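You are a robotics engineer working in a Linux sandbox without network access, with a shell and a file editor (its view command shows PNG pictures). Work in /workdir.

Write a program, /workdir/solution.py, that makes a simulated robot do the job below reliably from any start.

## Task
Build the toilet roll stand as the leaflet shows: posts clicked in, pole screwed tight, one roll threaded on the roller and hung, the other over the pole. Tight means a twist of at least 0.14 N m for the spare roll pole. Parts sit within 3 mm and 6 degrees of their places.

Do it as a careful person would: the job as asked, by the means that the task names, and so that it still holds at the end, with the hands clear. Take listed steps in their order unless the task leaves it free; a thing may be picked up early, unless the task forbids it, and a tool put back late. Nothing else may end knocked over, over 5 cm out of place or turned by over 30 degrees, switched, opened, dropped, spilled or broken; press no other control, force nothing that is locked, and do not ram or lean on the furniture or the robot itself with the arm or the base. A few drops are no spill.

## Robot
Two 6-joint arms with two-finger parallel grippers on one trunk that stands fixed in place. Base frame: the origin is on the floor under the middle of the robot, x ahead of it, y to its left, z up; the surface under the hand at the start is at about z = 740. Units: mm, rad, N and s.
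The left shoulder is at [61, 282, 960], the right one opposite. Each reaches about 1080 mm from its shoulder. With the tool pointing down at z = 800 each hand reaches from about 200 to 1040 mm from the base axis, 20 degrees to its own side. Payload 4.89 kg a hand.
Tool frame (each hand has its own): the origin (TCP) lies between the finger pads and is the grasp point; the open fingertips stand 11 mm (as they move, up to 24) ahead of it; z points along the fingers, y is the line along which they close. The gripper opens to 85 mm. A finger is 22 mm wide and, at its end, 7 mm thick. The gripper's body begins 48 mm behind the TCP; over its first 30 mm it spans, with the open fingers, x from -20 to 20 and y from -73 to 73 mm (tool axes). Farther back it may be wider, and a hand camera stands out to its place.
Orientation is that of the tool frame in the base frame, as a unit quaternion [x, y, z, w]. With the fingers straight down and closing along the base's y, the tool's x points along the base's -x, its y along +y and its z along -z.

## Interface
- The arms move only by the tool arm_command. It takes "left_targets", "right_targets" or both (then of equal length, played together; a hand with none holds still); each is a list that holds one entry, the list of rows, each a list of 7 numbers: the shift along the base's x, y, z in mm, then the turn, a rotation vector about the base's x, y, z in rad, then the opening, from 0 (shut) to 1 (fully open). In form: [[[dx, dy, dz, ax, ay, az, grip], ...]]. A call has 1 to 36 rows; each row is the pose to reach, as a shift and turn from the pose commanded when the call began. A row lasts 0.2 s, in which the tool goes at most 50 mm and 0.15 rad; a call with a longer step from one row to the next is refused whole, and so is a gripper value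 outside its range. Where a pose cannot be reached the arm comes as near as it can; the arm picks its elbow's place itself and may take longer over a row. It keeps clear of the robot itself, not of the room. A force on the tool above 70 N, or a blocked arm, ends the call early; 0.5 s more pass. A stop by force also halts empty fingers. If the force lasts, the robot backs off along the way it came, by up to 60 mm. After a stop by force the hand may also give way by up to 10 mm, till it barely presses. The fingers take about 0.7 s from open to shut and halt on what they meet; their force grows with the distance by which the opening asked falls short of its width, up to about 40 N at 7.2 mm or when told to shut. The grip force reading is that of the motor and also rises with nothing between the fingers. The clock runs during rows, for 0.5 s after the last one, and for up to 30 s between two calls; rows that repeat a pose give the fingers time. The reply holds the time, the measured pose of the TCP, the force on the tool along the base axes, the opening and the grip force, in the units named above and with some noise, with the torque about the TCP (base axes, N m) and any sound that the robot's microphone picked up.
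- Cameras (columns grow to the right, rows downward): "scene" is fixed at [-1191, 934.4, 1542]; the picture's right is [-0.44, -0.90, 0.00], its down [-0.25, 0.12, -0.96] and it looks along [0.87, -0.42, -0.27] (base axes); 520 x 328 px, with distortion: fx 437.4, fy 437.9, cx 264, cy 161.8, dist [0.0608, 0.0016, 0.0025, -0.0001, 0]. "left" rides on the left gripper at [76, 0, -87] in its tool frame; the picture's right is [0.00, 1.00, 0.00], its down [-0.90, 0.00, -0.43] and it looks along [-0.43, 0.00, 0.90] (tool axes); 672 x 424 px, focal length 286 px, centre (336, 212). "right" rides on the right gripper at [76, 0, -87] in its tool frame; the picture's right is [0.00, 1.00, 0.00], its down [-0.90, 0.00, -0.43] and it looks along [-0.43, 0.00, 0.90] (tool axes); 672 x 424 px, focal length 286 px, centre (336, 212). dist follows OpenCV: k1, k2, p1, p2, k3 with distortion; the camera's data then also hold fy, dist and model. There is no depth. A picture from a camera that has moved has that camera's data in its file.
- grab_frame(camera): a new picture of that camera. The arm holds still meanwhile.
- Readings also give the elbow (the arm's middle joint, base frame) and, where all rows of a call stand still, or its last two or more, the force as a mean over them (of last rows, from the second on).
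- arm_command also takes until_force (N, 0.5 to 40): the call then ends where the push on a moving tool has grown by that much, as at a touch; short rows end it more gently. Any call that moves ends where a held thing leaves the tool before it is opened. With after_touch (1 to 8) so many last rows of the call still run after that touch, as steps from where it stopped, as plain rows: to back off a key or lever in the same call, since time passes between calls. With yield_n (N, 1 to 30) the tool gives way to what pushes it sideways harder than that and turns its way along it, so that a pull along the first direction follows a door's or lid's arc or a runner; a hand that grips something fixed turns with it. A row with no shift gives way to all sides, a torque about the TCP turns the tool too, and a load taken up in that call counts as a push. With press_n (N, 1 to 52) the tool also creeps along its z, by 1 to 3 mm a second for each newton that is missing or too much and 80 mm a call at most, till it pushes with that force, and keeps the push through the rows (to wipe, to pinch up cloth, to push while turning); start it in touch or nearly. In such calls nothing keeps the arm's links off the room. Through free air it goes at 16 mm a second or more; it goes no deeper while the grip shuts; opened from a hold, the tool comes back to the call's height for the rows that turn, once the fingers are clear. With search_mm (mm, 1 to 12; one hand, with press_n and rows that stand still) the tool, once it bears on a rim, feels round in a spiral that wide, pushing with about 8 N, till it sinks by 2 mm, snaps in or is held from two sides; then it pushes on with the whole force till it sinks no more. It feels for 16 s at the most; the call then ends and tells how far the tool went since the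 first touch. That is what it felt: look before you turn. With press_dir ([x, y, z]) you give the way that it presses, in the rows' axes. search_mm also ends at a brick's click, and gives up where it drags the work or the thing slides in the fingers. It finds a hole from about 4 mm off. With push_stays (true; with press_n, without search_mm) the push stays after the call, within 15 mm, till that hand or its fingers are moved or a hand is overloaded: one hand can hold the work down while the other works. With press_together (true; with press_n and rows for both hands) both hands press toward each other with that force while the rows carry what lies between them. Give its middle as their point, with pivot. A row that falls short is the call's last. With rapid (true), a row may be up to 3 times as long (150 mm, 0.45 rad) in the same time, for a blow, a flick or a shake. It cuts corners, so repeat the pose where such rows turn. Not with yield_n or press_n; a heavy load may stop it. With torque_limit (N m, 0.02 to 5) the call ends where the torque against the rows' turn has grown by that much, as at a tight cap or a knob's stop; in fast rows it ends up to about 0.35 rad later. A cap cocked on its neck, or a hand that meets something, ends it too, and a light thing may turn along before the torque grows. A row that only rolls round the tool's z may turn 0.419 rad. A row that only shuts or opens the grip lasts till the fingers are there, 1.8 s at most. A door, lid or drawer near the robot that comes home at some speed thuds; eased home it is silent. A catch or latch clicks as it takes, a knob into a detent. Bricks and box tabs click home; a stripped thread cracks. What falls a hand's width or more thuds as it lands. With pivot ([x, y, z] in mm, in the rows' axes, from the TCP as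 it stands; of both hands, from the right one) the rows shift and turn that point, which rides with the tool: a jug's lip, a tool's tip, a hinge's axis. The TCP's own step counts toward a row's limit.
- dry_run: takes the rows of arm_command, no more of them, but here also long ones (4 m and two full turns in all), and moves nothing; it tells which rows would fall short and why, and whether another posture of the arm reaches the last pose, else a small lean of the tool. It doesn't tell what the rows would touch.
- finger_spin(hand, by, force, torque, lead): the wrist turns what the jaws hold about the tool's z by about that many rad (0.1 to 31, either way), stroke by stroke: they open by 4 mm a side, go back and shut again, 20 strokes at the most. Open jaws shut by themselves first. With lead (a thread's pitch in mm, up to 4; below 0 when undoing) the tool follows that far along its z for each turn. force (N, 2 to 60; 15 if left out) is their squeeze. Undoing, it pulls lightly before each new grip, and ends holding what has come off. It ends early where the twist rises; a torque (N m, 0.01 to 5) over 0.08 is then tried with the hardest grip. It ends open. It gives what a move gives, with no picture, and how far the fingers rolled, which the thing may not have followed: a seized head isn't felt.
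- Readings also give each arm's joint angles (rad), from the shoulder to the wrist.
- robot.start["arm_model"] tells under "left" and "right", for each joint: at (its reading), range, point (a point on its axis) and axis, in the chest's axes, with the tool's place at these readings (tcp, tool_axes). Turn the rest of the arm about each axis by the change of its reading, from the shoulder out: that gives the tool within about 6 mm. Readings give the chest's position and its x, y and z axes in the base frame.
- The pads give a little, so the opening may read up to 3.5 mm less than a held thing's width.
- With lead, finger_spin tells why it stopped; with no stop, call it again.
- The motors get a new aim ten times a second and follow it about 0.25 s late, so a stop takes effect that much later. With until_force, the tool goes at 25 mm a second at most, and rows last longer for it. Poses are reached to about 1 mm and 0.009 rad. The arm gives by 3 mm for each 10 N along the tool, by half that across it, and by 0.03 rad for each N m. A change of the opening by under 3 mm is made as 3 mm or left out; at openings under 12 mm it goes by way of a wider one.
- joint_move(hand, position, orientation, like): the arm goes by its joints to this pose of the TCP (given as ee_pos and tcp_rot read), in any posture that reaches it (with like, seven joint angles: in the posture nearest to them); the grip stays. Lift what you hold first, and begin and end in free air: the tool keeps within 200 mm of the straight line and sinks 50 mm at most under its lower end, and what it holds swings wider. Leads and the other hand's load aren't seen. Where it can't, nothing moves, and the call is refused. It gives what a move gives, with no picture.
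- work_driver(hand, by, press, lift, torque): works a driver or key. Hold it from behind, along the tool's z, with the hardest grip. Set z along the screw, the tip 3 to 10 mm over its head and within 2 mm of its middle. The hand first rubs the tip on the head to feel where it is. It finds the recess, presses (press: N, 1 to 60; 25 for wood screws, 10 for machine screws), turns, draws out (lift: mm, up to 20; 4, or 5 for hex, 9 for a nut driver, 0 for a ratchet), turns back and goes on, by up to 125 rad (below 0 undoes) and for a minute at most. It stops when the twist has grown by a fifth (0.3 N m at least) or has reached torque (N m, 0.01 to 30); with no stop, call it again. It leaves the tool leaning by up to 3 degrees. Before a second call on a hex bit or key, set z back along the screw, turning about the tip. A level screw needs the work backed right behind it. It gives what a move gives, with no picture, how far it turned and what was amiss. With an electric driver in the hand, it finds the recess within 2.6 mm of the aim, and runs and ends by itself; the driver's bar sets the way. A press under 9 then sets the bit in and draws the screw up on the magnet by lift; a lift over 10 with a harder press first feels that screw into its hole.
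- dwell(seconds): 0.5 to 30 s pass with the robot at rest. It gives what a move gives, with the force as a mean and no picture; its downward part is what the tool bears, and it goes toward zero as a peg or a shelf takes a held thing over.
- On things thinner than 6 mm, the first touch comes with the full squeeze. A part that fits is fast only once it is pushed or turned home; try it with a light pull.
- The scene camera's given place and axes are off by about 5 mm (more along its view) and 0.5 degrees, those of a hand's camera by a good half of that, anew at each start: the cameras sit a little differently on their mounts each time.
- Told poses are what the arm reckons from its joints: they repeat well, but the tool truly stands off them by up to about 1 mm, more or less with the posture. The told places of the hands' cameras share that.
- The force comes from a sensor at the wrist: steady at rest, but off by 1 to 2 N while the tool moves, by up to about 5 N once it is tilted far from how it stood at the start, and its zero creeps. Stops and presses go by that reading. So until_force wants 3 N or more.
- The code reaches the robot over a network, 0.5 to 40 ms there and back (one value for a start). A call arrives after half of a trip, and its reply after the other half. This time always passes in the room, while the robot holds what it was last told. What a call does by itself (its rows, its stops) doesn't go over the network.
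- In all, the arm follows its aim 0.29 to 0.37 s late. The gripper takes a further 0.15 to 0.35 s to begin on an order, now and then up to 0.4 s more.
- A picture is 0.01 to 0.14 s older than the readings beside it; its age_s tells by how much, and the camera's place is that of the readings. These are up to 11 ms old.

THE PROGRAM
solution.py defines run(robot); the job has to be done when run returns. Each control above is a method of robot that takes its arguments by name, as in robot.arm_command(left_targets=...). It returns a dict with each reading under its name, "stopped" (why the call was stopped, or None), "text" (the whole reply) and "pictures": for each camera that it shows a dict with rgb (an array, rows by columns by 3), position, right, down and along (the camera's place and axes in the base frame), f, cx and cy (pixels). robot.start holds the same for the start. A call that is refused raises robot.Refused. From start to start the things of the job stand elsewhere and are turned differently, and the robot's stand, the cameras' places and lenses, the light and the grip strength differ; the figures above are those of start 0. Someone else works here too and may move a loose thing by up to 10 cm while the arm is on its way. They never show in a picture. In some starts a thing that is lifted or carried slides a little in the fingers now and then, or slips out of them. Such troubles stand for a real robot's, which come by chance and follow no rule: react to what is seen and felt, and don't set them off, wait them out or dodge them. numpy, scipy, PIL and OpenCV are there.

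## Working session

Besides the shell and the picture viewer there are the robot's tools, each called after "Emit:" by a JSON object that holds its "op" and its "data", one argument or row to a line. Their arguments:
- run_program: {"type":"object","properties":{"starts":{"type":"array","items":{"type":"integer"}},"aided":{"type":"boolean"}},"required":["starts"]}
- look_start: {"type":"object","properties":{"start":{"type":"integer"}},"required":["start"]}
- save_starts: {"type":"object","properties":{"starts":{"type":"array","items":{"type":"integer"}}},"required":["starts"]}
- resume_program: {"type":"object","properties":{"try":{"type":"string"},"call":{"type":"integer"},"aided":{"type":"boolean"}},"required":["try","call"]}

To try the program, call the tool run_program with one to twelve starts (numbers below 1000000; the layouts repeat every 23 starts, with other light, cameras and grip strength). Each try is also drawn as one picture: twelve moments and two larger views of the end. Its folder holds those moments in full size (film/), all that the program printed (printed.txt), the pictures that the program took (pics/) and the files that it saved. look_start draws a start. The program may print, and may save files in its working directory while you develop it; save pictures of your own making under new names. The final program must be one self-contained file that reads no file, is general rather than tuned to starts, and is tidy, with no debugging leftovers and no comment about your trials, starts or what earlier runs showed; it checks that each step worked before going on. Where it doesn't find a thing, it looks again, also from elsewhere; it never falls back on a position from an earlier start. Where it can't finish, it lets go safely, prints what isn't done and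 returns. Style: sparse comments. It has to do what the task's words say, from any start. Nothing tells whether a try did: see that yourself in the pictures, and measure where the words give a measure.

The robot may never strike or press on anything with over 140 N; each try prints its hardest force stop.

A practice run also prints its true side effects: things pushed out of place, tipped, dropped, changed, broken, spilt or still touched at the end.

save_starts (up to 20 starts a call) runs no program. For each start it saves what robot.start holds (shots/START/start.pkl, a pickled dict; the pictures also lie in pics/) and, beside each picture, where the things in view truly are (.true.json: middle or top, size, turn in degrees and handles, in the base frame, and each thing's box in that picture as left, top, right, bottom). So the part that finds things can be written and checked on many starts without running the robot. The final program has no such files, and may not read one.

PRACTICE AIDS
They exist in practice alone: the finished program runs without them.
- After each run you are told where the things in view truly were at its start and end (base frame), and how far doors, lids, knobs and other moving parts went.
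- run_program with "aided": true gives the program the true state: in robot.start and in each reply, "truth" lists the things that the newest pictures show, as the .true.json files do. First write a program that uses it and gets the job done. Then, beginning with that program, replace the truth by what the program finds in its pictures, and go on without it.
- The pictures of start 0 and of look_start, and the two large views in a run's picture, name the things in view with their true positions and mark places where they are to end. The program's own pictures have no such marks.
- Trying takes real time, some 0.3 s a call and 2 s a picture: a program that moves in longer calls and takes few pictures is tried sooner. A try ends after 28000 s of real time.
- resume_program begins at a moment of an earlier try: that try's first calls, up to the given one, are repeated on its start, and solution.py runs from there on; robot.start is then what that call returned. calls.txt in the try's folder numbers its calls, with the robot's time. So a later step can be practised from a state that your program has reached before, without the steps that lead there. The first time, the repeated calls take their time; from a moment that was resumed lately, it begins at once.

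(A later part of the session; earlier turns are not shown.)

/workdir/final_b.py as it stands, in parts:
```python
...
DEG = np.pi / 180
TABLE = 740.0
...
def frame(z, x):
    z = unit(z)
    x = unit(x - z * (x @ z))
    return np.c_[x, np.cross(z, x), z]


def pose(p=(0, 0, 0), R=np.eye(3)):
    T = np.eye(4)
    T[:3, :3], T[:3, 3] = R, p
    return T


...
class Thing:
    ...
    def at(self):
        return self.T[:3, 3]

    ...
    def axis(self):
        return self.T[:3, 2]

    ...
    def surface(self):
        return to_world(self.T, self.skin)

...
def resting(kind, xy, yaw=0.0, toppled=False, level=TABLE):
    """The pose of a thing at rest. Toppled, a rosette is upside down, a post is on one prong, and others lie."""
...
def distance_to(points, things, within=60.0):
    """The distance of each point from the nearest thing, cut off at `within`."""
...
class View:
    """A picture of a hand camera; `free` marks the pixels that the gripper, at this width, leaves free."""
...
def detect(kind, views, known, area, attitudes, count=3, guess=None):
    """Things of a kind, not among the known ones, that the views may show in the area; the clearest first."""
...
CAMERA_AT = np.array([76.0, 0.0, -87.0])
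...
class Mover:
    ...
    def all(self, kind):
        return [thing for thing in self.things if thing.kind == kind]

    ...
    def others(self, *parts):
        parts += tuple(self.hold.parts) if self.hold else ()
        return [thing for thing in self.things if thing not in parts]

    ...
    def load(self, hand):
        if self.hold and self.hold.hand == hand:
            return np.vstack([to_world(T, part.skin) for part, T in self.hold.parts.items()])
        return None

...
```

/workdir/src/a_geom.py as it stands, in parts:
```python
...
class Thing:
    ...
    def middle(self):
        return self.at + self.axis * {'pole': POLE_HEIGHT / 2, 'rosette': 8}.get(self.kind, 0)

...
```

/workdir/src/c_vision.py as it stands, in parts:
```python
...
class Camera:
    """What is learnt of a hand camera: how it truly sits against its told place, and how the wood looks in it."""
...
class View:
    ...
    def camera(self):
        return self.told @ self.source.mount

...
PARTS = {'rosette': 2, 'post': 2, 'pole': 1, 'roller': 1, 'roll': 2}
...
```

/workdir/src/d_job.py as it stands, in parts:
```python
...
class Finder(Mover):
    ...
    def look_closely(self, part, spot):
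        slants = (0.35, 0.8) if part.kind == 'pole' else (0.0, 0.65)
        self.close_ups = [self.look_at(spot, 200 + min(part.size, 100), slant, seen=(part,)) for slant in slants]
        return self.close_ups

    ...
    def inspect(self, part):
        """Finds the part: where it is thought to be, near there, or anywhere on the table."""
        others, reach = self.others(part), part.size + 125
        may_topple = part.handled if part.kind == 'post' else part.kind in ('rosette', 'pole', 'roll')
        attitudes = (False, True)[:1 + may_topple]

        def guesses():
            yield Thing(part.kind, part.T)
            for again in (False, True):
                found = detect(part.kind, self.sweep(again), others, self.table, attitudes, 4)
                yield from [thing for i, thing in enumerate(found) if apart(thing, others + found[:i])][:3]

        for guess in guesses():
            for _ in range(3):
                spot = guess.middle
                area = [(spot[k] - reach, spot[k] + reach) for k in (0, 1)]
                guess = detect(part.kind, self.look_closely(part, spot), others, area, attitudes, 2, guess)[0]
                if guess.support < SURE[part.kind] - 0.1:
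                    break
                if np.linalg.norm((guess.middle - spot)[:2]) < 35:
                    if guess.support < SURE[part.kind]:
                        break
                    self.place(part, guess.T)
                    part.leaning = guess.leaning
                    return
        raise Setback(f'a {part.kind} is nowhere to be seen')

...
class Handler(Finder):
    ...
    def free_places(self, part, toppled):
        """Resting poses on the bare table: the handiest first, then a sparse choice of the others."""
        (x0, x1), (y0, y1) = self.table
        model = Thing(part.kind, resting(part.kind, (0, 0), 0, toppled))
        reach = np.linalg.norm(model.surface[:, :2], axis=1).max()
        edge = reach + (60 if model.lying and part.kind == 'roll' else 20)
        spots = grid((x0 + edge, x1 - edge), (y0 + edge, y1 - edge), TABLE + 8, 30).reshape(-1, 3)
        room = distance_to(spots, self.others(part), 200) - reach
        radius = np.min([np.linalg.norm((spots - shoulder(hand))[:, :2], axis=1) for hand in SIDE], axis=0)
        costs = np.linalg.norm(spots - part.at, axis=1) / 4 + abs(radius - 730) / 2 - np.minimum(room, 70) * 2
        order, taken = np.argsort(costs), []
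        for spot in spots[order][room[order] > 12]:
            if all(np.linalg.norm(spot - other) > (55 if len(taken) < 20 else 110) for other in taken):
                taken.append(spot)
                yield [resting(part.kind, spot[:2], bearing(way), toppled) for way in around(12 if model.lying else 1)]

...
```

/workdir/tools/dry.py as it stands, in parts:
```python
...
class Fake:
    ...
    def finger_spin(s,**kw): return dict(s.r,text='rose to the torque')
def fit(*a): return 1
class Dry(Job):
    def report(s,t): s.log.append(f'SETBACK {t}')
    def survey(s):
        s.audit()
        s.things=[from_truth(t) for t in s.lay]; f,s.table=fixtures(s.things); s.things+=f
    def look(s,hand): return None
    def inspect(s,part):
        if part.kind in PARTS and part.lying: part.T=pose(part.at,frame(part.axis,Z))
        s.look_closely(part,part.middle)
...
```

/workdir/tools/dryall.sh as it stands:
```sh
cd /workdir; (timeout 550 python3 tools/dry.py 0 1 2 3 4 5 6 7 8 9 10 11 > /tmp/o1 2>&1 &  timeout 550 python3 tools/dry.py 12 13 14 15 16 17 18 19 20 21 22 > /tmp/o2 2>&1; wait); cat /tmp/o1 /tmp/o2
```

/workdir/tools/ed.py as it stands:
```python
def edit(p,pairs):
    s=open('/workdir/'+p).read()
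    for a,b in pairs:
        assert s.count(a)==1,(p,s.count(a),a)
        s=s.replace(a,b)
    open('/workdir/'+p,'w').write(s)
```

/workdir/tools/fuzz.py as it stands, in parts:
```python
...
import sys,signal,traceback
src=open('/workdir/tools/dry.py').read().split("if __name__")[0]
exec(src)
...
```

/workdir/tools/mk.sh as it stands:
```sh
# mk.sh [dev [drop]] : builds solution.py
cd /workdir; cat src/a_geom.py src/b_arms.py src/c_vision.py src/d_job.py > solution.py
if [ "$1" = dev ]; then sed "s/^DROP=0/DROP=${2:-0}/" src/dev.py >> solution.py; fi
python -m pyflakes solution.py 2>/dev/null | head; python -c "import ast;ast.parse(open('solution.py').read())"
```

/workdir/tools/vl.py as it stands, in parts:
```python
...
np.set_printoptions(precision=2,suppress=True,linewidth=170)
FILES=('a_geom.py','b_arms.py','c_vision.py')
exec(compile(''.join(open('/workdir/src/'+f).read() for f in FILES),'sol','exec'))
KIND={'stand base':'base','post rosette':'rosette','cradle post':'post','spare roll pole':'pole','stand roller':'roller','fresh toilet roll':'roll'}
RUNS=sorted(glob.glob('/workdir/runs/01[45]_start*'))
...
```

```bash
cd /workdir && sed -n 1,374p src/c_vision.py
```

```text
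# ---------------------------------------------------------------- pictures

class Camera:
    """What is learnt of a hand camera: how it truly sits against its told place, and how the wood looks in it."""

    def __init__(self):
        self.mount, self.wood, self.pads = pose(), None, None

    def learn(self, views):
        """Takes the wood's tint from views of the table, and the mount from where they show the open fingers."""
        tool, mean = views[0].tool, np.mean([view.picture['rgb'] for view in views], axis=0)
        own, pads = View(dict(views[0].picture, rgb=mean), tool, self), Thing('pads', tool)
        for reach in (8, 2):
            fit([pads], [own], [], reach * np.eye(6)[:3])
        self.mount = np.linalg.inv(own.told) @ tool @ np.linalg.inv(pads.T) @ own.camera
        self.pads = Thing('pads', tool), own
        spots = grid((680, 1100), (-560, 420), TABLE, 12).reshape(-1, 3)
        tints = np.vstack([sample(view.tints, view.project(spots))[view.shows(spots)] for view in views])
        warmth = tints[:, 0] + tints[:, 1]
        self.wood = np.median(tints[warmth > 0.8 * np.percentile(warmth, 80)], axis=0)


class View:
    """A picture of a hand camera; `free` marks the pixels that the gripper, at this width, leaves free."""

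    def __init__(self, picture, tool, source, width=None):
        self.picture, self.tool, self.source = picture, tool, source
        self.told = pose(picture['position'], np.c_[picture['right'], picture['down'], picture['along']])
        self.f, self.centre = picture['f'], np.array([picture['cx'], picture['cy']])
        self.colour = cv2.GaussianBlur(np.float32(picture['rgb']), (0, 0), 0.7)
        self.free = np.ones(self.colour.shape[:2], np.float32)
        self.free[[0, -1]] = self.free[:, [0, -1]] = 0
        if width is not None:
            self.mask_gripper(width / 2, fingertip(width))
        self.free = cv2.erode(self.free, np.ones((5, 5)))

    def mask_gripper(self, pad, tip):
        finger = [(12, pad - 1, tip + 1), (12, pad + 9, tip + 1), (12, pad + 16, tip - 9), (12, pad + 16, tip - 40),
                  (12, pad - 1, tip - 40)]
        links = [(15, pad - 1, tip - 38), (18, pad + 18, tip - 40), (18, pad + 30, tip - 48), (18, 58 + pad / 4, -60),
                 (20, 64, -80), (20, 8 + pad / 4, -62)]
        palm = [(22, 0, -52), (22, 40, -52), (22, 40, -80), (22, 0, -80)]
        for piece, side in itertools.product((finger, links, palm), (1, -1)):
            corners = to_world(self.tool, np.vstack([np.array(piece) * [x, side, 1] for x in (1, -1)]))
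            cv2.fillConvexPoly(self.free, cv2.convexHull(np.int32(self.project(corners))), 0)

    def grain(self):
        """The direction of the picture's edges, as the cosine and sine of the doubled angle times their strength."""
        dx, dy = (contrast(cv2.Sobel(self.colour, -1, *order, scale=1 / 8), self.colour) for order in ((1, 0), (0, 1)))
        xx, xy, yy = (cv2.GaussianBlur((a * b).sum(-1), (0, 0), 0.8) for a, b in ((dx, dx), (dx, dy), (dy, dy)))
        return np.dstack([xx - yy, 2 * xy]) * (self.free / (xx + yy + FAINT ** 2))[..., None]

    def tints(self):
        r, g, b = cv2.split(np.log(self.colour + 6))
        return np.dstack([r - g, g - b, g])

    def evidence(self, material):
        """How much each pixel looks like the material, from about 0 to 1."""
        red, green, light = self.source.wood
        warmth = (self.tints[..., 0] * red + self.tints[..., 1] * green) / (red ** 2 + green ** 2)
        yellow = (self.tints[..., 1] * red - self.tints[..., 0] * green) / np.hypot(red, green)
        grey, brighter = np.clip((0.9 - warmth) / 0.35, 0, 1), self.tints[..., 2] - light
        return np.float32({'brass': lambda: np.clip(yellow / 0.08, -0.6, 1.3),
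                           'pine': lambda: np.clip(yellow / 0.1, -0.3, 0.5) + np.clip(brighter, -0.2, 0.4) - grey,
                           'paper': lambda: grey * np.clip(brighter / 0.4, 0, 1),
                           'stone': lambda: grey * np.clip((0.7 - brighter) / 0.4, 0, 1),
                           'grey': lambda: grey}[material]())

    @property
    def camera(self):
        return self.told @ self.source.mount

    def project(self, points):
        local = to_local(self.camera, points)
        return self.centre + self.f * local[..., :2] / np.maximum(local[..., 2:], 1.0)

    def shows(self, points):
        return sample(self.free, self.project(points)) > 0.99


FAINT = 0.07


def contrast(change, colour):
    """A change of colour against its brightness; a change of tint counts more than one of shade."""
    level = colour + 12
    shade = (change * level).sum(-1, keepdims=True) / (level ** 2).sum(-1, keepdims=True)
    return np.concatenate([shade, 3 * (change - shade * level) / level.mean(-1, keepdims=True)], axis=-1)


def sample(image, pixels):
    flat = np.float32(pixels).reshape(len(pixels), -1, 2)
    return cv2.remap(image, flat, None, cv2.INTER_LINEAR).reshape(pixels.shape[:-1] + image.shape[2:])


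def hidden(points, eye, things):
    """Which points the things hide from the eye."""
    rays, blocked = unit(eye - points), np.zeros(len(points), bool)
    for thing in things:
        ahead = ((thing.at - points) * rays).sum(1)
        aside = np.linalg.norm(thing.at - points - ahead[:, None] * rays, axis=1)
        live = np.flatnonzero((aside < thing.size) & (ahead > -thing.size) & ~blocked)
        travelled = np.maximum(ahead[live] - thing.size, 0.7)
        while len(live):
            distance = thing.distance(points[live] + travelled[:, None] * rays[live])
            blocked[live[distance < -0.15]] = True
            travelled += np.maximum(distance, np.minimum(0.5 + travelled / 3, 5))
            going = (distance >= -0.15) & (travelled < ahead[live] + thing.size)
            live, travelled = live[going], travelled[going]
    return blocked


class Outline:
    """The edges of a thing that a view should show, and the edges that the picture has across them."""

    def __init__(self, thing, view, others, step=4.0):
        eye = view.camera[:3, 3]
        step *= np.linalg.norm(eye - thing.at) / view.f * (1 + thing.size / 150)
        edges = [edge for solid in thing.solids for edge in solid.edges(to_local(thing.T, eye), step)]
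        edges = np.vstack(edges)
        points = to_world(thing.T, edges[:, :3])
        along = view.project(points + 0.1 * edges[:, 3:] @ thing.T[:3, :3].T) - view.project(points)
        keep = view.shows(points) & (np.linalg.norm(along, axis=1) > 0.03 * view.f / np.linalg.norm(eye - thing.at))
        self.count = len(points)
        keep[keep] = ~hidden(points[keep], eye, [thing, *others])
        self.thing, self.view, self.local = thing, view, edges[keep, :3]
        self.points, self.along = points[keep], unit(along[keep])
        self.across, self.pixels = self.along @ [[0, 1], [-1, 0]], view.project(self.points)

    def shift(self, points):
        """How far the edges move across themselves in the picture if their points go there."""
        return ((self.view.project(points) - self.pixels) * self.across).sum(-1)

    def peaks(self, reach):
        """Offsets across each edge, and the strength of the picture's edge at each offset (0 off its crest)."""
        steps = np.arange(-reach - 1, reach + 1.1, 0.5)
        pixels = self.pixels[:, None] + steps[:, None] * self.across[:, None]
        colours = np.mean([sample(self.view.colour, pixels + d * self.along[:, None]) for d in (-1.5, 0, 1.5)], axis=0)
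        level = (colours[:, 2:] + colours[:, :-2]) / 2
        slope = np.linalg.norm(contrast(colours[:, 2:] - colours[:, :-2], level), axis=-1)
        steep = slope * (level.mean(-1) + 12)
        before, middle, after = steep[:, :-2], steep[:, 1:-1], steep[:, 2:]
        crest = (middle > before) & (middle >= after) & (sample(self.view.free, pixels[:, 2:-2]) > 0.99)
        offsets = steps[2:-2] + crest * 0.25 * (after - before) / np.maximum(2 * middle - before - after, 1e-6)
        return offsets, crest * (slope ** 2 / (slope ** 2 + FAINT ** 2))[:, 1:-1]

    def agreement(self, twists, about, blur):
        """For each small move of the thing, how well its edges then lie along those of the picture."""
        basis = self.view.project(swept(self.points, 0.01 * np.eye(6), about)) - self.pixels
        pixels = self.pixels + (twists @ basis.reshape(6, -1) / 0.01).reshape(len(twists), -1, 2)
        grain = sample(cv2.GaussianBlur(self.view.grain, (0, 0), blur), pixels)
        x, y = self.across.T
        return grain.reshape(len(twists), -1) @ np.c_[x * x - y * y, 2 * x * y].ravel()


def moved(T, twist, about):
    return shifted(turned(T, twist[3:], about), twist[:3])


def swept(points, twists, about):
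    return points + twists[:, None, :3] + np.cross(twists[:, None, 3:], points - about)


def nearest_edges(outline, width):
    """For each edge point: the likely offset of the picture's edge, and how much to trust it."""
    offsets, strength = outline.peaks(np.ceil(2.5 * width))
    weights = strength * np.exp(-0.5 * (offsets / width) ** 2)
    best = weights.argmax(1)[:, None]
    return np.take_along_axis(offsets, best, 1)[:, 0], weights.max(1)


def outlines_of(group, views, others):
    outlines = [Outline(thing, view, [other for other in group + others if other is not thing])
                for thing, view in itertools.product(group, views)]
    return [outline for outline in outlines if len(outline.points) > 8]


def fit(group, views, others, freedoms):
    """Moves a rigid group, by up to each of the twists in `freedoms`, onto its edges; returns the share found."""
    about, starts = group[0].middle, [thing.T for thing in group]
    chance, amounts = np.random.default_rng(0), np.zeros(len(freedoms))

    def settle():
        for thing, start in zip(group, starts):
            thing.T = moved(start, amounts @ freedoms, about)

    for spread, blur in ((1, 2.0), (0.35, 1.2), (0.15, 0.7)):
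        outlines = outlines_of(group, views, others)
        if not outlines:
            return 0.0
        trials = chance.uniform(-spread, spread, (min(10 ** len(freedoms), 3000), len(freedoms)))
        scores = sum(outline.agreement(trials @ freedoms, about, blur) for outline in outlines)
        amounts += trials[np.argmax(scores * (1 - 0.03 * ((trials + amounts) ** 2).sum(1)))]
        settle()
    for width in (1.6, 1.2, 1.0, 1.0):
        outlines = outlines_of(group, views, others)
        if not outlines:
            return 0.0
        rates = np.hstack([o.shift(swept(o.points, 0.01 * freedoms, about)) / 0.01 for o in outlines])
        offsets, trust = np.hstack([nearest_edges(outline, width) for outline in outlines])
        amounts += np.linalg.solve((rates * trust) @ rates.T + 30 * np.eye(len(freedoms)),
                                   (rates * trust) @ offsets - 30 * amounts)
        settle()
    return trust.sum() / (len(trust) + 10)


def calibrate(things, views):
    """Refines the cameras' mounts, held to the fingers, together with the places of things that rest on the table."""
    cameras = list(dict.fromkeys(view.source for view in views))
    slides = np.eye(6)[[0, 1, 5]] * [[5], [5], [0.05]]
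    misfits = np.array([3, 3, 3, 0.005, 0.005, 0.005])
    size = 6 * len(cameras) + 3 * len(things)
    for width in (3, 2, 1.5, 1.2, 1, 1, 1):
        mounts = [np.r_[camera.mount[:3, 3], rotvec(camera.mount[:3, :3])] / misfits for camera in cameras]
        normal, pull = np.eye(size), -np.r_[np.ravel(mounts), np.zeros(3 * len(things))]
        for thing, view in [*itertools.product(things, views), *(camera.pads for camera in cameras)]:
            outline = Outline(thing, view, [other for other in things if other is not thing])
            if len(outline.points):
                rates, points = np.zeros((size, len(outline.points))), outline.points
                seen = swept(to_local(view.camera, points), -0.01 * np.diag(misfits), 0)
                rates[6 * cameras.index(view.source):][:6] = outline.shift(to_world(view.camera, seen)) / 0.01
                if thing in things:
                    row = 6 * len(cameras) + 3 * things.index(thing)
                    rates[row:row + 3] = outline.shift(swept(points, 0.01 * slides, thing.at)) / 0.01
                offsets, trust = nearest_edges(outline, width)
                trust /= ((3 if thing in things else 0.7) * width) ** 2
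                normal += (rates * trust) @ rates.T
                pull += (rates * trust) @ offsets
        change = np.linalg.solve(normal, pull)
        for camera, amounts in zip(cameras, change[:6 * len(cameras)].reshape(-1, 6)):
            camera.mount = camera.mount @ moved(pose(), amounts * misfits, 0)
        for thing, amounts in zip(things, change[6 * len(cameras):].reshape(-1, 3)):
            thing.T = moved(thing.T, amounts @ slides, thing.at)


# ---------------------------------------------------------------- finding things

PARTS = {'rosette': 2, 'post': 2, 'pole': 1, 'roller': 1, 'roll': 2}
SURE = {'base': 0.4, 'rosette': 0.38, 'post': 0.38, 'pole': 0.36, 'roller': 0.28, 'roll': 0.35, 'rest': 0.33}
MATERIAL = {'base': 'stone', 'roll': 'paper', 'leaflet': 'grey', 'roller': 'grey', 'rack': 'pine', 'rest': 'pine',
            'pole': 'brass', 'post': 'brass', 'rosette': 'brass'}


def chart(views, masks, material, cells):
    """The evidence for a material at points in the room, as a mean over the views, and how well they show them."""
    total, count = np.zeros((2,) + cells.shape[:-1], np.float32)
    for view, mask in zip(views, masks):
        pixels = view.project(cells)
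        weight = sample(mask, pixels) * (300 / np.linalg.norm(cells - view.camera[:3, 3], axis=-1)) ** 4
        total += weight * sample(view.evidence(material), pixels)
        count += weight
    seen = np.minimum(count / 0.05, 1)
    return np.dstack([seen * total / (count + 1e-6), seen])


def uncovered(view, things):
    mask = view.free.copy()
    for thing in things:
        points = thing.surface
        points = points[to_local(view.camera, points)[:, 2] > 30]
        if len(points) > 3:
            cv2.fillConvexPoly(mask, cv2.convexHull(np.int32(view.project(points))), 0)
    return mask


def find_table(views):
    """The x and y spans of the wooden top."""
    cells = grid((350, 1500), (-1050, 850), TABLE, 5)
    wood = np.max([sample((view.evidence('grey') < 0.3) * view.free, view.project(cells)) for view in views], axis=0)
    labels, _ = ndimage.label(ndimage.binary_opening(wood > 0.5, iterations=3))
    top = labels == np.argmax(np.bincount(labels[labels > 0]))
    xs, ys = cells[top.sum(1) > 40, 0, 0], cells[0, top.sum(0) > 30, 1]
    return (xs[0], xs[-1]), (ys[0], ys[-1])


def stands_out(evidence, thing, yaw, step):
    """For each cell: by how much the evidence within the thing's plan, put there, exceeds that around it."""
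    offsets = grid(*[step * np.ceil(thing.size / step + 8) * np.array([-1, 1])] * 2, 0, step)
    plan = np.zeros(offsets.shape[:2], np.uint8)
    for solid in thing.solids:
        corners = (to_world(thing.T, solid.skin(6.0)) - offsets[0, 0])[:, 1::-1] / step
        cv2.fillConvexPoly(plan, cv2.convexHull(np.int32(np.round(corners))), 1)
    away = ndimage.distance_transform_edt(1 - plan) * step
    around, left = (away > 3) & (away < 14), offsets @ heading(yaw + np.pi / 2) > 0
    zones = [plan, around & left, around & ~left]
    if thing.kind == 'roll' and not thing.lying:
        radius = np.linalg.norm(offsets, axis=-1)
        zones = [(radius > CORE + 4) & (plan > 0), radius < CORE - 3]
    sums = [cv2.filter2D(evidence, -1, np.float32(zone / zone.sum()), borderType=cv2.BORDER_CONSTANT) for zone in zones]
    inside, *beside = [zone[..., 0] / (zone[..., 1] + 0.02) for zone in sums]
    if thing.kind == 'leaflet':
        beside = [np.mean(beside, axis=0)]
    return (inside - np.max(beside, axis=0)) * np.clip(np.min([zone[..., 1] for zone in sums], axis=0) / 0.7, 0, 1)


def candidates(kind, toppled, level, views, masks, area, count):
    """The likeliest poses of a kind within the area, each with its strength."""
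    def posed(xy, yaw):
        return Thing(kind, resting(kind, xy, yaw, toppled, level))

    model = posed((0, 0), 0)
    step, low, high = 4.0 if model.size > 170 else 2.0, *np.percentile(model.surface[:, 2], (0, 100))
    heights = [{'rack': high, 'leaflet': low}.get(kind, low + 0.55 * (high - low))]
    if not model.lying:
        heights = {'roll': [high], 'pole': np.linspace(low + 40, high - 14, 6)}.get(kind, heights)
    yaws = DEG * {'base': np.arange(0, 180, 4), 'rack': np.arange(0, 180, 10), 'rest': np.arange(0, 180, 15),
                  'leaflet': np.arange(-24, 25, 3)}.get(kind, np.arange(0, 180 if model.lying else 1, 10))
    cells = grid(*area, 0, step)
    evidence = np.mean([chart(views, masks, MATERIAL[kind], cells + z * Z) for z in heights], axis=0)
    scores = np.array([stands_out(evidence, posed((0, 0), yaw), yaw, step) for yaw in yaws])
    best, found = scores.max(0), []
    while len(found) < count and best.max() > 0.15:
        i, k = np.unravel_index(best.argmax(), best.shape)
        flips = (0, np.pi) if kind in ('base', 'post') or (kind == 'pole' and toppled) else (0,)
        found.append([(best[i, k], posed(cells[i, k, :2], yaws[scores[:, i, k].argmax()] + flip)) for flip in flips])
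        best[np.linalg.norm(cells - cells[i, k], axis=-1) < 25] = 0
    return [pair for pairs in found for pair in pairs]


def sliding(thing, distance, angle):
    """The freedoms of a thing that stays on its support."""
    freedoms = np.eye(6)[[0, 1, 5]] * [[distance], [distance], [min(angle, 1.5 * distance / thing.size)]]
    return freedoms[:2] if thing.kind in ('rosette', 'pole', 'roll') and not thing.lying else freedoms


def best_views(thing, views, count):
    def worth(view):
        return view.shows(thing.surface).mean() ** 2 / np.linalg.norm(view.camera[:3, 3] - thing.middle)

    return [view for view in sorted(views, key=worth, reverse=True)[:count] if worth(view) > 0]


def variants(rough, known):
    """How a thing, seen roughly at this pose, may lie: on what is known, flat, or on something unknown."""
    if rough.kind in PARTS:
        yield propped(rough, known)
    yield rough
    if rough.kind == 'roller':
        raised = Thing('roller', shifted(rough.T, 6 * Z))
        raised.leaning = True
        yield raised


def detect(kind, views, known, area, attitudes, count=3, guess=None):
    """Things of a kind, not among the known ones, that the views may show in the area; the clearest first."""
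    beneath = ('rack', 'rest') + ('base',) * (kind != 'roller') if kind in PARTS else ()
    masks = [uncovered(view, [thing for thing in known if thing.kind not in beneath]) for view in views]
    guesses = [(0.4, guess)] if guess else []
    for toppled, level in itertools.product(attitudes, (TABLE, BASE_TOP) if kind in PARTS else (TABLE,)):
        guesses += candidates(kind, toppled, level, views, masks, area, count)
    tried, found = [], []
    for strength, rough in sorted(guesses, key=lambda pair: -pair[0]):
        for thing in list(variants(rough, known)):
            if not any(close(thing.T, T, 4, 0.05 if thing.leaning else 0.15) for T in tried):
                tried.append(thing.T)
                freedoms = np.eye(6) * [5, 5, 4, 0.12, 0.12, 0.12] if thing.leaning else sliding(thing, 9.0, 0.16)
                for _ in range(3):
                    before = thing.at
                    thing.support = fit([thing], best_views(thing, views, 3), known, freedoms) - 0.04 * thing.leaning
                    if not (kind == 'base' or thing.leaning) or np.linalg.norm(thing.at - before) < 2:
                        break
                overlap = np.clip(-2 - distance_to(thing.surface, known).min(), 0, 4)
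                found.append((thing.support + 0.3 * min(strength, 0.8) - 0.03 * overlap, thing))
    return [thing for _, thing in sorted(found, key=lambda pair: -pair[0])]


def apart(thing, others):
    """Whether the thing has a place of its own, and is not one of the others seen anew."""
    return (distance_to(thing.surface, others).min() > -9
            and all(np.linalg.norm(thing.middle - other.middle) > 25 for other in others if other.kind == thing.kind))
```

```bash
cd /workdir && cat > tools/rp.py <<'E'
"""Offline look at the pictures of a plain run: survey(run) gives a calibrated Job; view(run,name) a View."""
import sys,json,glob,os,pickle
exec(open('/workdir/tools/dry.py').read().split("class Dry")[0].replace("def fit(*a): return 1",""))
def pic(run,name):
    j=json.load(open(f'/workdir/runs/{run}/pics/{name}.json')); j={k:np.array(v) if isinstance(v,list) else v for k,v in j.items()}
    j['rgb']=cv2.imread(f'/workdir/runs/{run}/pics/{name}.png')[...,::-1].copy(); return j
def names(run): return sorted((os.path.basename(f)[:-4] for f in glob.glob(f'/workdir/runs/{run}/pics/*.png') if '/000_' not in f),key=lambda n:int(n.split('_')[0]))
MOUNT=pose(CAMERA_AT,frame(np.array([-np.sin(0.445),0,np.cos(0.445)]),Y))
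def view(job,run,name,width=85):
    p=pic(run,name); cam=pose(p['position'],np.c_[p['right'],p['down'],p['along']])
    return View(p,cam@np.linalg.inv(MOUNT),job.cameras[name.split('_')[1]],width)
def survey(run):
    todo=names(run)
    class J(Job):
        def go(s,*a,**k): pass
        def look(s,hand): return view(s,run,todo.pop(0))
    j=J(Fake(0)); j.survey(); return j
E
cat > /tmp/d4.py <<'E'
exec(open('/workdir/tools/rp.py').read())
p=pickle.load(open('/workdir/shots/0/start.pkl','rb')); q=p['pictures']['left']
T=pose(p['left_ee_pos'],Rotation.from_quat(p['left_tcp_rot']).as_matrix()); M=np.linalg.inv(T)@pose(q['position'],np.c_[q['right'],q['down'],q['along']]); print(M.round(3).tolist(),MOUNT.round(3).tolist()); MOUNT=M
run='055_start319'; j=survey(run); print([(t.kind,t.at.round().tolist()) for t in j.things])
roller=j.all('roller')[0]; others=[t for t in j.others(roller) if t.kind in('base','rest','rack','leaflet')]
for a,b in (('1007_right','1010_right'),('1028_right','1031_right'),('1050_right','1053_right'),('1144_right','1147_right')):
    vs=[view(j,run,a),view(j,run,b)]; g=Thing('roller',resting('roller',(896,-274),-60*DEG,True))
    f=detect('roller',vs,others,[(700,1090),(-470,-70)],(False,),2,g)
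    print([(t.at.round(1).tolist(),round(float(t.axis[2]),3),t.leaning,round(float(t.support),2)) for t in f[:4]])
E
python3 /tmp/d4.py
```

```text
[[-0.0, -0.903, -0.43, 76.4], [1.0, 0.0, -0.001, 0.6], [0.001, -0.43, 0.903, -86.7], [0.0, 0.0, 0.0, 1.0]] [[0.0, -0.903, -0.43, 76.0], [1.0, 0.0, 0.0, 0.0], [0.0, -0.43, 0.903, -87.0], [0.0, 0.0, 0.0, 1.0]]
[('roll', [843.0, -503.0, 791.0]), ('roll', [811.0, -259.0, 791.0]), ('leaflet', [1111.0, -66.0, 745.0]), ('base', [852.0, -26.0, 760.0]), ('pole', [931.0, 209.0, 760.0]), ('rack', [933.0, 269.0, 740.0]), ('rosette', [836.0, 280.0, 740.0]), ('rosette', [813.0, 148.0, 740.0]), ('post', [704.0, 265.0, 751.0]), ('post', [1073.0, 282.0, 751.0]), ('roller', [904.0, -276.0, 752.0]), ('rest', [705.0, -331.0, 740.0])]
[([891.4, -274.8, 750.0], 0.035, True, 0.51), ([891.2, -274.8, 751.5], 0.0, False, 0.5), ([891.0, -274.7, 751.5], 0.0, False, 0.5), ([891.4, -274.7, 749.9], -0.033, True, 0.5)]
[([891.1, -273.7, 749.3], 0.038, True, 0.49), ([890.3, -273.7, 751.5], 0.0, False, 0.46), ([890.2, -273.4, 751.5], 0.0, False, 0.45), ([891.2, -273.6, 749.0], -0.035, True, 0.49)]
[([890.5, -273.6, 751.5], 0.0, False, 0.51), ([890.7, -273.6, 749.9], 0.022, True, 0.5), ([890.4, -273.6, 751.5], 0.0, False, 0.51), ([890.6, -273.7, 751.5], 0.0, False, 0.51)]
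[([891.2, -274.5, 749.4], 0.03, True, 0.5), ([890.8, -274.7, 751.5], 0.0, False, 0.48), ([890.7, -274.7, 751.5], 0.0, False, 0.48), ([891.2, -274.5, 749.4], -0.034, True, 0.5)]
```

```bash
cd /workdir && cp -r src src_bak10 && python - <<'E'
import sys; sys.path.insert(0,'tools')
from ed import edit
edit('src/c_vision.py',[
("""                overlap = np.clip(-2 - distance_to(thing.surface, known).min(), 0, 4)
""","""                room = np.minimum(distance_to(thing.surface, known), thing.surface[:, 2] - TABLE).min()
                overlap = np.clip(-2 - room, 0, 4)
""")])
edit('src/d_job.py',[
("""        attitudes = (False, True)[:1 + may_topple]

""","""        attitudes = (False, True)[:1 + may_topple]
        laid_flat = part.kind == 'roller' and part.handled and not (part.lost or part.leaning or part.put_back)

        def plausible(thing):
            return not (laid_flat and thing.leaning and np.linalg.norm(thing.at - part.at) < 20)

"""),
("""                guess = detect(part.kind, self.look_closely(part, spot), others, area, attitudes, 2, guess)[0]
""","""                found = detect(part.kind, self.look_closely(part, spot), others, area, attitudes, 2, guess)
                guess = next(filter(plausible, found), found[0])
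""")])
E
python3 /tmp/d4.py | tail -4; cat tools/jl.py; python3 - <<'E'
exec(open('/workdir/tools/rp.py').read())
for k in list(PARTS)+['base','rack','rest','leaflet']:
    print(k,[round(float(Thing(k,resting(k,(0,0),0,t)).surface[:,2].min()-TABLE),1) for t in (False,True)])
E
ls runs | grep -E "^04[3-7]" | wc -l; ls runs/047_start112 | head -30
```

```text
[([891.2, -274.8, 751.5], 0.0, False, 0.5), ([891.0, -274.7, 751.5], 0.0, False, 0.5), ([891.4, -274.8, 750.0], 0.035, True, 0.51), ([891.3, -275.0, 751.5], 0.0, False, 0.5)]
[([890.3, -273.7, 751.5], 0.0, False, 0.46), ([890.2, -273.4, 751.5], 0.0, False, 0.45), ([891.1, -273.7, 749.3], 0.038, True, 0.49), ([890.7, -273.9, 751.5], 0.0, False, 0.46)]
[([890.5, -273.6, 751.5], 0.0, False, 0.51), ([890.4, -273.6, 751.5], 0.0, False, 0.51), ([890.7, -273.6, 749.9], 0.022, True, 0.5), ([890.6, -273.7, 751.5], 0.0, False, 0.51)]
[([890.8, -274.7, 751.5], 0.0, False, 0.48), ([890.7, -274.7, 751.5], 0.0, False, 0.48), ([891.2, -274.5, 749.4], 0.03, True, 0.5), ([890.9, -274.7, 751.5], 0.0, False, 0.48)]
import sys
exec(open('/workdir/tools/vl.py').read().replace("'c_vision.py')","'c_vision.py','d_job.py')"))
class R: start={}
def job_at(run,n):
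    v=load2('/workdir/runs/'+run,f'{n:03d}*')[0][0]
    j=Job(R()); j.things=things_of(v); j.table=v.p['table']; return j
rosette [0.0, 0.0]
post [-0.2, -0.3]
pole [0.0, -0.2]
roller [0.0, 0.0]
roll [0.0, -0.5]
base [2.5, 2.5]
rack [0.0, 0.0]
rest [0.0, 0.0]
leaflet [4.5, 4.5]
47
001_survey_.pkl
002_survey_.pkl
003_survey_.pkl
004_survey_.pkl
005_survey_.pkl
006_survey_.pkl
007_survey_.pkl
008_survey_.pkl
009_survey_.pkl
010_survey_.pkl
011_survey_.pkl
012_survey_.pkl
013_survey_.pkl
014_survey_.pkl
015_inspect_rosette.pkl
016_inspect_rosette.pkl
017_confirm_rosette.pkl
018_held_rosette.pkl
019_held_rosette.pkl
020_inspect_rosette.pkl
021_inspect_rosette.pkl
022_confirm_rosette.pkl
023_held_rosette.pkl
024_held_rosette.pkl
025_inspect_post.pkl
026_inspect_post.pkl
027_confirm_post.pkl
028_inspect_post.pkl
029_inspect_post.pkl
030_inspect_post.pkl
```

```bash
cd /workdir && cat tools/vl.py | head -40; cat > /tmp/reg.py <<'E'
import sys,glob,pickle,os
src=''.join(open('/workdir/src/'+f).read() for f in ('a_geom.py','b_arms.py','c_vision.py','d_job.py'))
src=src.replace("found.append((thing.support + 0.3 * min(strength, 0.8) - 0.03 * overlap, thing))","found.append((thing.support + 0.3 * min(strength, 0.8) - 0.03 * overlap, thing)); thing.old=thing.support + 0.3 * min(strength, 0.8) - 0.03 * np.clip(-2 - distance_to(thing.surface, known).min(), 0, 4)")
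exec(compile(src,'sol','exec'))
KIND={'stand base':'base','post rosette':'rosette','cradle post':'post','spare roll pole':'pole','stand roller':'roller','fresh toilet roll':'roll'}
n=lean=0
for run in sys.argv[1:]:
    fs=sorted(glob.glob(run+'/*_inspect_*.pkl'))
    for a,b in zip(fs,fs[1:]):
        pa,pb=pickle.load(open(a,'rb')),pickle.load(open(b,'rb'))
        if int(os.path.basename(b)[:3])!=int(os.path.basename(a)[:3])+1 or pa['part']!=pb['part'] or pa['part'] is None: continue
        things=[Thing(k,T) for k,T,f in pa['things']]; part=things[pa['part']]; others=[t for t in things if t is not part]
        if part.kind=='base': continue
        vs=[]
        for p in (pa,pb):
            c=Camera(); c.mount,c.wood=p['cams'][p['hand']]; vs.append(View(p,p['tool'],c,p['width']))
        ray=lambda v:v.camera[:3,:3]@np.linalg.inv(np.eye(3))@np.array([0,0,1.])
        if abs(ray(vs[0])[2])<abs(ray(vs[1])[2])-0.02: continue
        tr=[t for t in pa['truth']+pb['truth'] if KIND.get(t['name'])==part.kind]
        near=distance_to(part.surface,others).min()<25
        if not(near or part.kind=='roller'): continue
        spot=part.middle; r=part.size+125
        f=detect(part.kind,vs,others,[(spot[k]-r,spot[k]+r) for k in (0,1)],(False,) if part.kind=='roller' else (False,True),2,Thing(part.kind,part.T))
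        new,old=f[0],max(f,key=lambda t:t.old); n+=1; lean+=old.leaning
        if new is not old:
            t=min(tr,key=lambda t:np.linalg.norm(new.middle-t['centre'])) if tr else None
            print(a[5:],*[f"{x.middle.round(1)} lean={x.leaning} s={x.support:.2f}" for x in (old,new)],t and (t['centre'],t['tilt']),flush=True)
print(n,'inspects',lean,'leaning')
E
export OMP_NUM_THREADS=1; (timeout 560 python3 /tmp/reg.py runs/047_* > /tmp/r1 2>&1 & timeout 560 python3 /tmp/reg.py runs/043_* runs/044_* runs/046_* > /tmp/r2 2>&1; wait); cat /tmp/r1 /tmp/r2
```

```text
import sys, glob, pickle, time, numpy as np, cv2
np.set_printoptions(precision=2,suppress=True,linewidth=170)
FILES=('a_geom.py','b_arms.py','c_vision.py')
exec(compile(''.join(open('/workdir/src/'+f).read() for f in FILES),'sol','exec'))
KIND={'stand base':'base','post rosette':'rosette','cradle post':'post','spare roll pole':'pole','stand roller':'roller','fresh toilet roll':'roll'}
RUNS=sorted(glob.glob('/workdir/runs/01[45]_start*'))
def load(run,pat='*',mounts=None):
    mounts=mounts or {h:Camera() for h in SIDE}; out=[]
    for f in sorted(glob.glob(f'{run}/{pat}.pkl')):
        p=pickle.load(open(f,'rb')); v=View(p,p['tool'],mounts[p['hand']],p['width']); v.p=p; v.name=f.split('/')[-1][:-4]; v.hand=p['hand']; out.append(v)
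    return out,mounts
def things_of(v):
    out=[]
    for k,T,f in v.p['things']: t=Thing(k,T); t.fitted=f; out.append(t)
    return out
def draw(v,outlines,sc=3,pad=12,box=None):
    px=np.vstack([o.pixels for o in outlines])
    if box is None:
        lo=np.maximum(px.min(0)-pad,0).astype(int); hi=np.minimum(px.max(0)+pad,[672,424]).astype(int)
    else: lo,hi=np.array(box[:2]),np.array(box[2:])
    im=v.p['rgb'][lo[1]:hi[1],lo[0]:hi[0],::-1]
    im=np.clip(im*(110/np.mean(im)),0,255).astype(np.uint8)
    im=cv2.resize(im,None,fx=sc,fy=sc,interpolation=cv2.INTER_CUBIC)
    for q in (px-lo+0.5)*sc-0.5: cv2.circle(im,tuple(np.int32(q*16)),14,(255,255,0),-1,cv2.LINE_AA,4)
    return im[::-1,::-1].copy()
def sheet(ims,cols,out='/workdir/v/a.png',labels=None):
    h=max(i.shape[0] for i in ims); w=max(i.shape[1] for i in ims)
    ims=[cv2.copyMakeBorder(i,0,h-i.shape[0],0,w-i.shape[1],cv2.BORDER_CONSTANT) for i in ims]
    for i,l in zip(ims,labels or []): cv2.putText(i,str(l),(4,14),0,0.45,(0,255,255),1)
    while len(ims)%cols: ims.append(np.zeros_like(ims[0]))
    cv2.imwrite(out,np.vstack([np.hstack(ims[i:i+cols]) for i in range(0,len(ims),cols)]))

def cams(run):
    d=pickle.load(open(run+'/cams.pk','rb')); m={h:Camera() for h in SIDE}
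    for h in SIDE: m[h].mount,m[h].wood=d[h]
    return m
def save_cams(run,m): pickle.dump({h:(m[h].mount,m[h].wood) for h in SIDE},open(run+'/cams.pk','wb'))

def load2(run,pat='*'):
    """views with the cameras as they were at the end of the run"""
047_start112/091_inspect_roller.pkl [664.1  46.9 750.4] lean=True s=0.50 [663.9  47.2 751.5] lean=False s=0.48 ([663.0, 49.0, 751.0], 11)
047_start113/122_inspect_roller.pkl [ 987.7 -588.8  749.8] lean=True s=0.51 [ 987.7 -588.8  751.5] lean=False s=0.49 ([987.0, -588.0, 752.0], 36)
047_start114/068_inspect_roller.pkl [ 763.9 -524.8  750.1] lean=True s=0.59 [ 763.5 -525.4  751.5] lean=False s=0.56 ([764.0, -526.0, 751.0], 34)
047_start114/071_inspect_roller.pkl [ 755.8 -523.9  749.8] lean=True s=0.56 [ 755.3 -524.3  751.5] lean=False s=0.56 ([756.0, -524.0, 751.0], 34)
047_start117/079_inspect_roller.pkl [ 778.4 -580.   749.2] lean=True s=0.59 [ 778.2 -579.9  751.5] lean=False s=0.56 ([779.0, -580.0, 751.0], 0)
047_start117/082_inspect_roller.pkl [ 758.9 -614.6  749.1] lean=True s=0.54 [ 759.1 -614.4  751.5] lean=False s=0.53 ([760.0, -614.0, 751.0], 34)
169 inspects 28 leaning
043_start202/056_inspect_roller.pkl [ 755.8 -589.2  749.8] lean=True s=0.61 [ 755.7 -589.4  751.5] lean=False s=0.57 None
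043_start202/059_inspect_roller.pkl [ 756.2 -588.7  750.7] lean=True s=0.60 [ 756.2 -588.8  751.5] lean=False s=0.57 None
043_start210/061_inspect_roller.pkl [ 706.9 -280.8  754.9] lean=True s=0.41 [ 706.3 -279.5  751.5] lean=False s=0.45 None
044_start217/047_inspect_roller.pkl [ 956.9 -264.8  750. ] lean=True s=0.45 [ 956.5 -264.4  751.5] lean=False s=0.42 None
118 inspects 16 leaning
```

```bash
cd /workdir && python - <<'E'
import sys; sys.path.insert(0,'tools')
from ed import edit
edit('src/c_vision.py',[
("""                room = np.minimum(distance_to(thing.surface, known), thing.surface[:, 2] - TABLE).min()
                overlap = np.clip(-2 - room, 0, 4)
""","""                flat = Thing(kind, resting(kind, (0, 0), 0, thing.toppled))
                sunk = thing.leaning and thing.middle[2] < flat.middle[2] + 0.5
                overlap = 4 if sunk else np.clip(-2 - distance_to(thing.surface, known).min(), 0, 4)
""")])
E
python3 /tmp/d4.py | tail -4 | cut -c1-110; export OMP_NUM_THREADS=1; (timeout 560 python3 /tmp/reg.py runs/047_* > /tmp/r1 2>&1 & timeout 560 python3 /tmp/reg.py runs/043_* runs/044_* runs/046_* > /tmp/r2 2>&1; wait); cat /tmp/r1 /tmp/r2
```

```text
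[([891.2, -274.8, 751.5], 0.0, False, 0.5), ([891.0, -274.7, 751.5], 0.0, False, 0.5), ([891.3, -275.0, 751.5]
[([890.3, -273.7, 751.5], 0.0, False, 0.46), ([890.2, -273.4, 751.5], 0.0, False, 0.45), ([890.7, -273.9, 751.
[([890.5, -273.6, 751.5], 0.0, False, 0.51), ([890.4, -273.6, 751.5], 0.0, False, 0.51), ([890.6, -273.7, 751.
[([890.8, -274.7, 751.5], 0.0, False, 0.48), ([890.7, -274.7, 751.5], 0.0, False, 0.48), ([890.9, -274.7, 751.
047_start112/091_inspect_roller.pkl [664.1  46.9 750.4] lean=True s=0.50 [663.9  47.2 751.5] lean=False s=0.48 ([663.0, 49.0, 751.0], 11)
047_start113/122_inspect_roller.pkl [ 987.7 -588.8  749.8] lean=True s=0.51 [ 987.7 -588.8  751.5] lean=False s=0.49 ([987.0, -588.0, 752.0], 36)
047_start114/068_inspect_roller.pkl [ 763.9 -524.8  750.1] lean=True s=0.59 [ 763.5 -525.4  751.5] lean=False s=0.56 ([764.0, -526.0, 751.0], 34)
047_start114/071_inspect_roller.pkl [ 755.8 -523.9  749.8] lean=True s=0.56 [ 755.3 -524.3  751.5] lean=False s=0.56 ([756.0, -524.0, 751.0], 34)
047_start117/079_inspect_roller.pkl [ 778.4 -580.   749.2] lean=True s=0.59 [ 778.2 -579.9  751.5] lean=False s=0.56 ([779.0, -580.0, 751.0], 0)
047_start117/082_inspect_roller.pkl [ 758.9 -614.6  749.1] lean=True s=0.54 [ 759.1 -614.4  751.5] lean=False s=0.53 ([760.0, -614.0, 751.0], 34)
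169 inspects 28 leaning
043_start202/053_inspect_roller.pkl [ 773.9 -416.9  750.1] lean=True s=0.59 [ 773.9 -416.9  751.5] lean=False s=0.57 None
043_start202/056_inspect_roller.pkl [ 755.8 -589.2  749.8] lean=True s=0.61 [ 755.7 -589.4  751.5] lean=False s=0.57 None
043_start202/059_inspect_roller.pkl [ 756.2 -588.7  750.7] lean=True s=0.60 [ 756.2 -588.8  751.5] lean=False s=0.57 None
043_start204/050_inspect_roller.pkl [ 903.8 -275.3  748.8] lean=True s=0.58 [ 903.7 -275.3  751.5] lean=False s=0.55 None
044_start217/047_inspect_roller.pkl [ 956.9 -264.8  750. ] lean=True s=0.45 [ 956.5 -264.4  751.5] lean=False s=0.42 None
118 inspects 16 leaning
```

```bash
cd /workdir && python - <<'E'
import sys; sys.path.insert(0,'tools')
from ed import edit
edit('src/d_job.py',[
("""        order, taken = np.argsort(costs), []
""","""        costs += 200 * part.handled * (np.linalg.norm((spots - part.at)[:, :2], axis=1) < 40)
        order, taken = np.argsort(costs), []
""")])
E
cp /tmp/dry.txt /tmp/dry_old.txt; export OMP_NUM_THREADS=1 && bash tools/dryall.sh > /tmp/dry.txt; grep -c "is built" /tmp/dry.txt; diff <(sed -E 's/^([0-9]+) [0-9]+s/\1/' /tmp/dry_old.txt) <(sed -E 's/^([0-9]+) [0-9]+s/\1/' /tmp/dry.txt); bash tools/mk.sh; awk 'length>120' solution.py; cp solution.py final_c.py; md5sum solution.py
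```

```text
23
2f82736621458af95f4af201c43c37b1  solution.py
```

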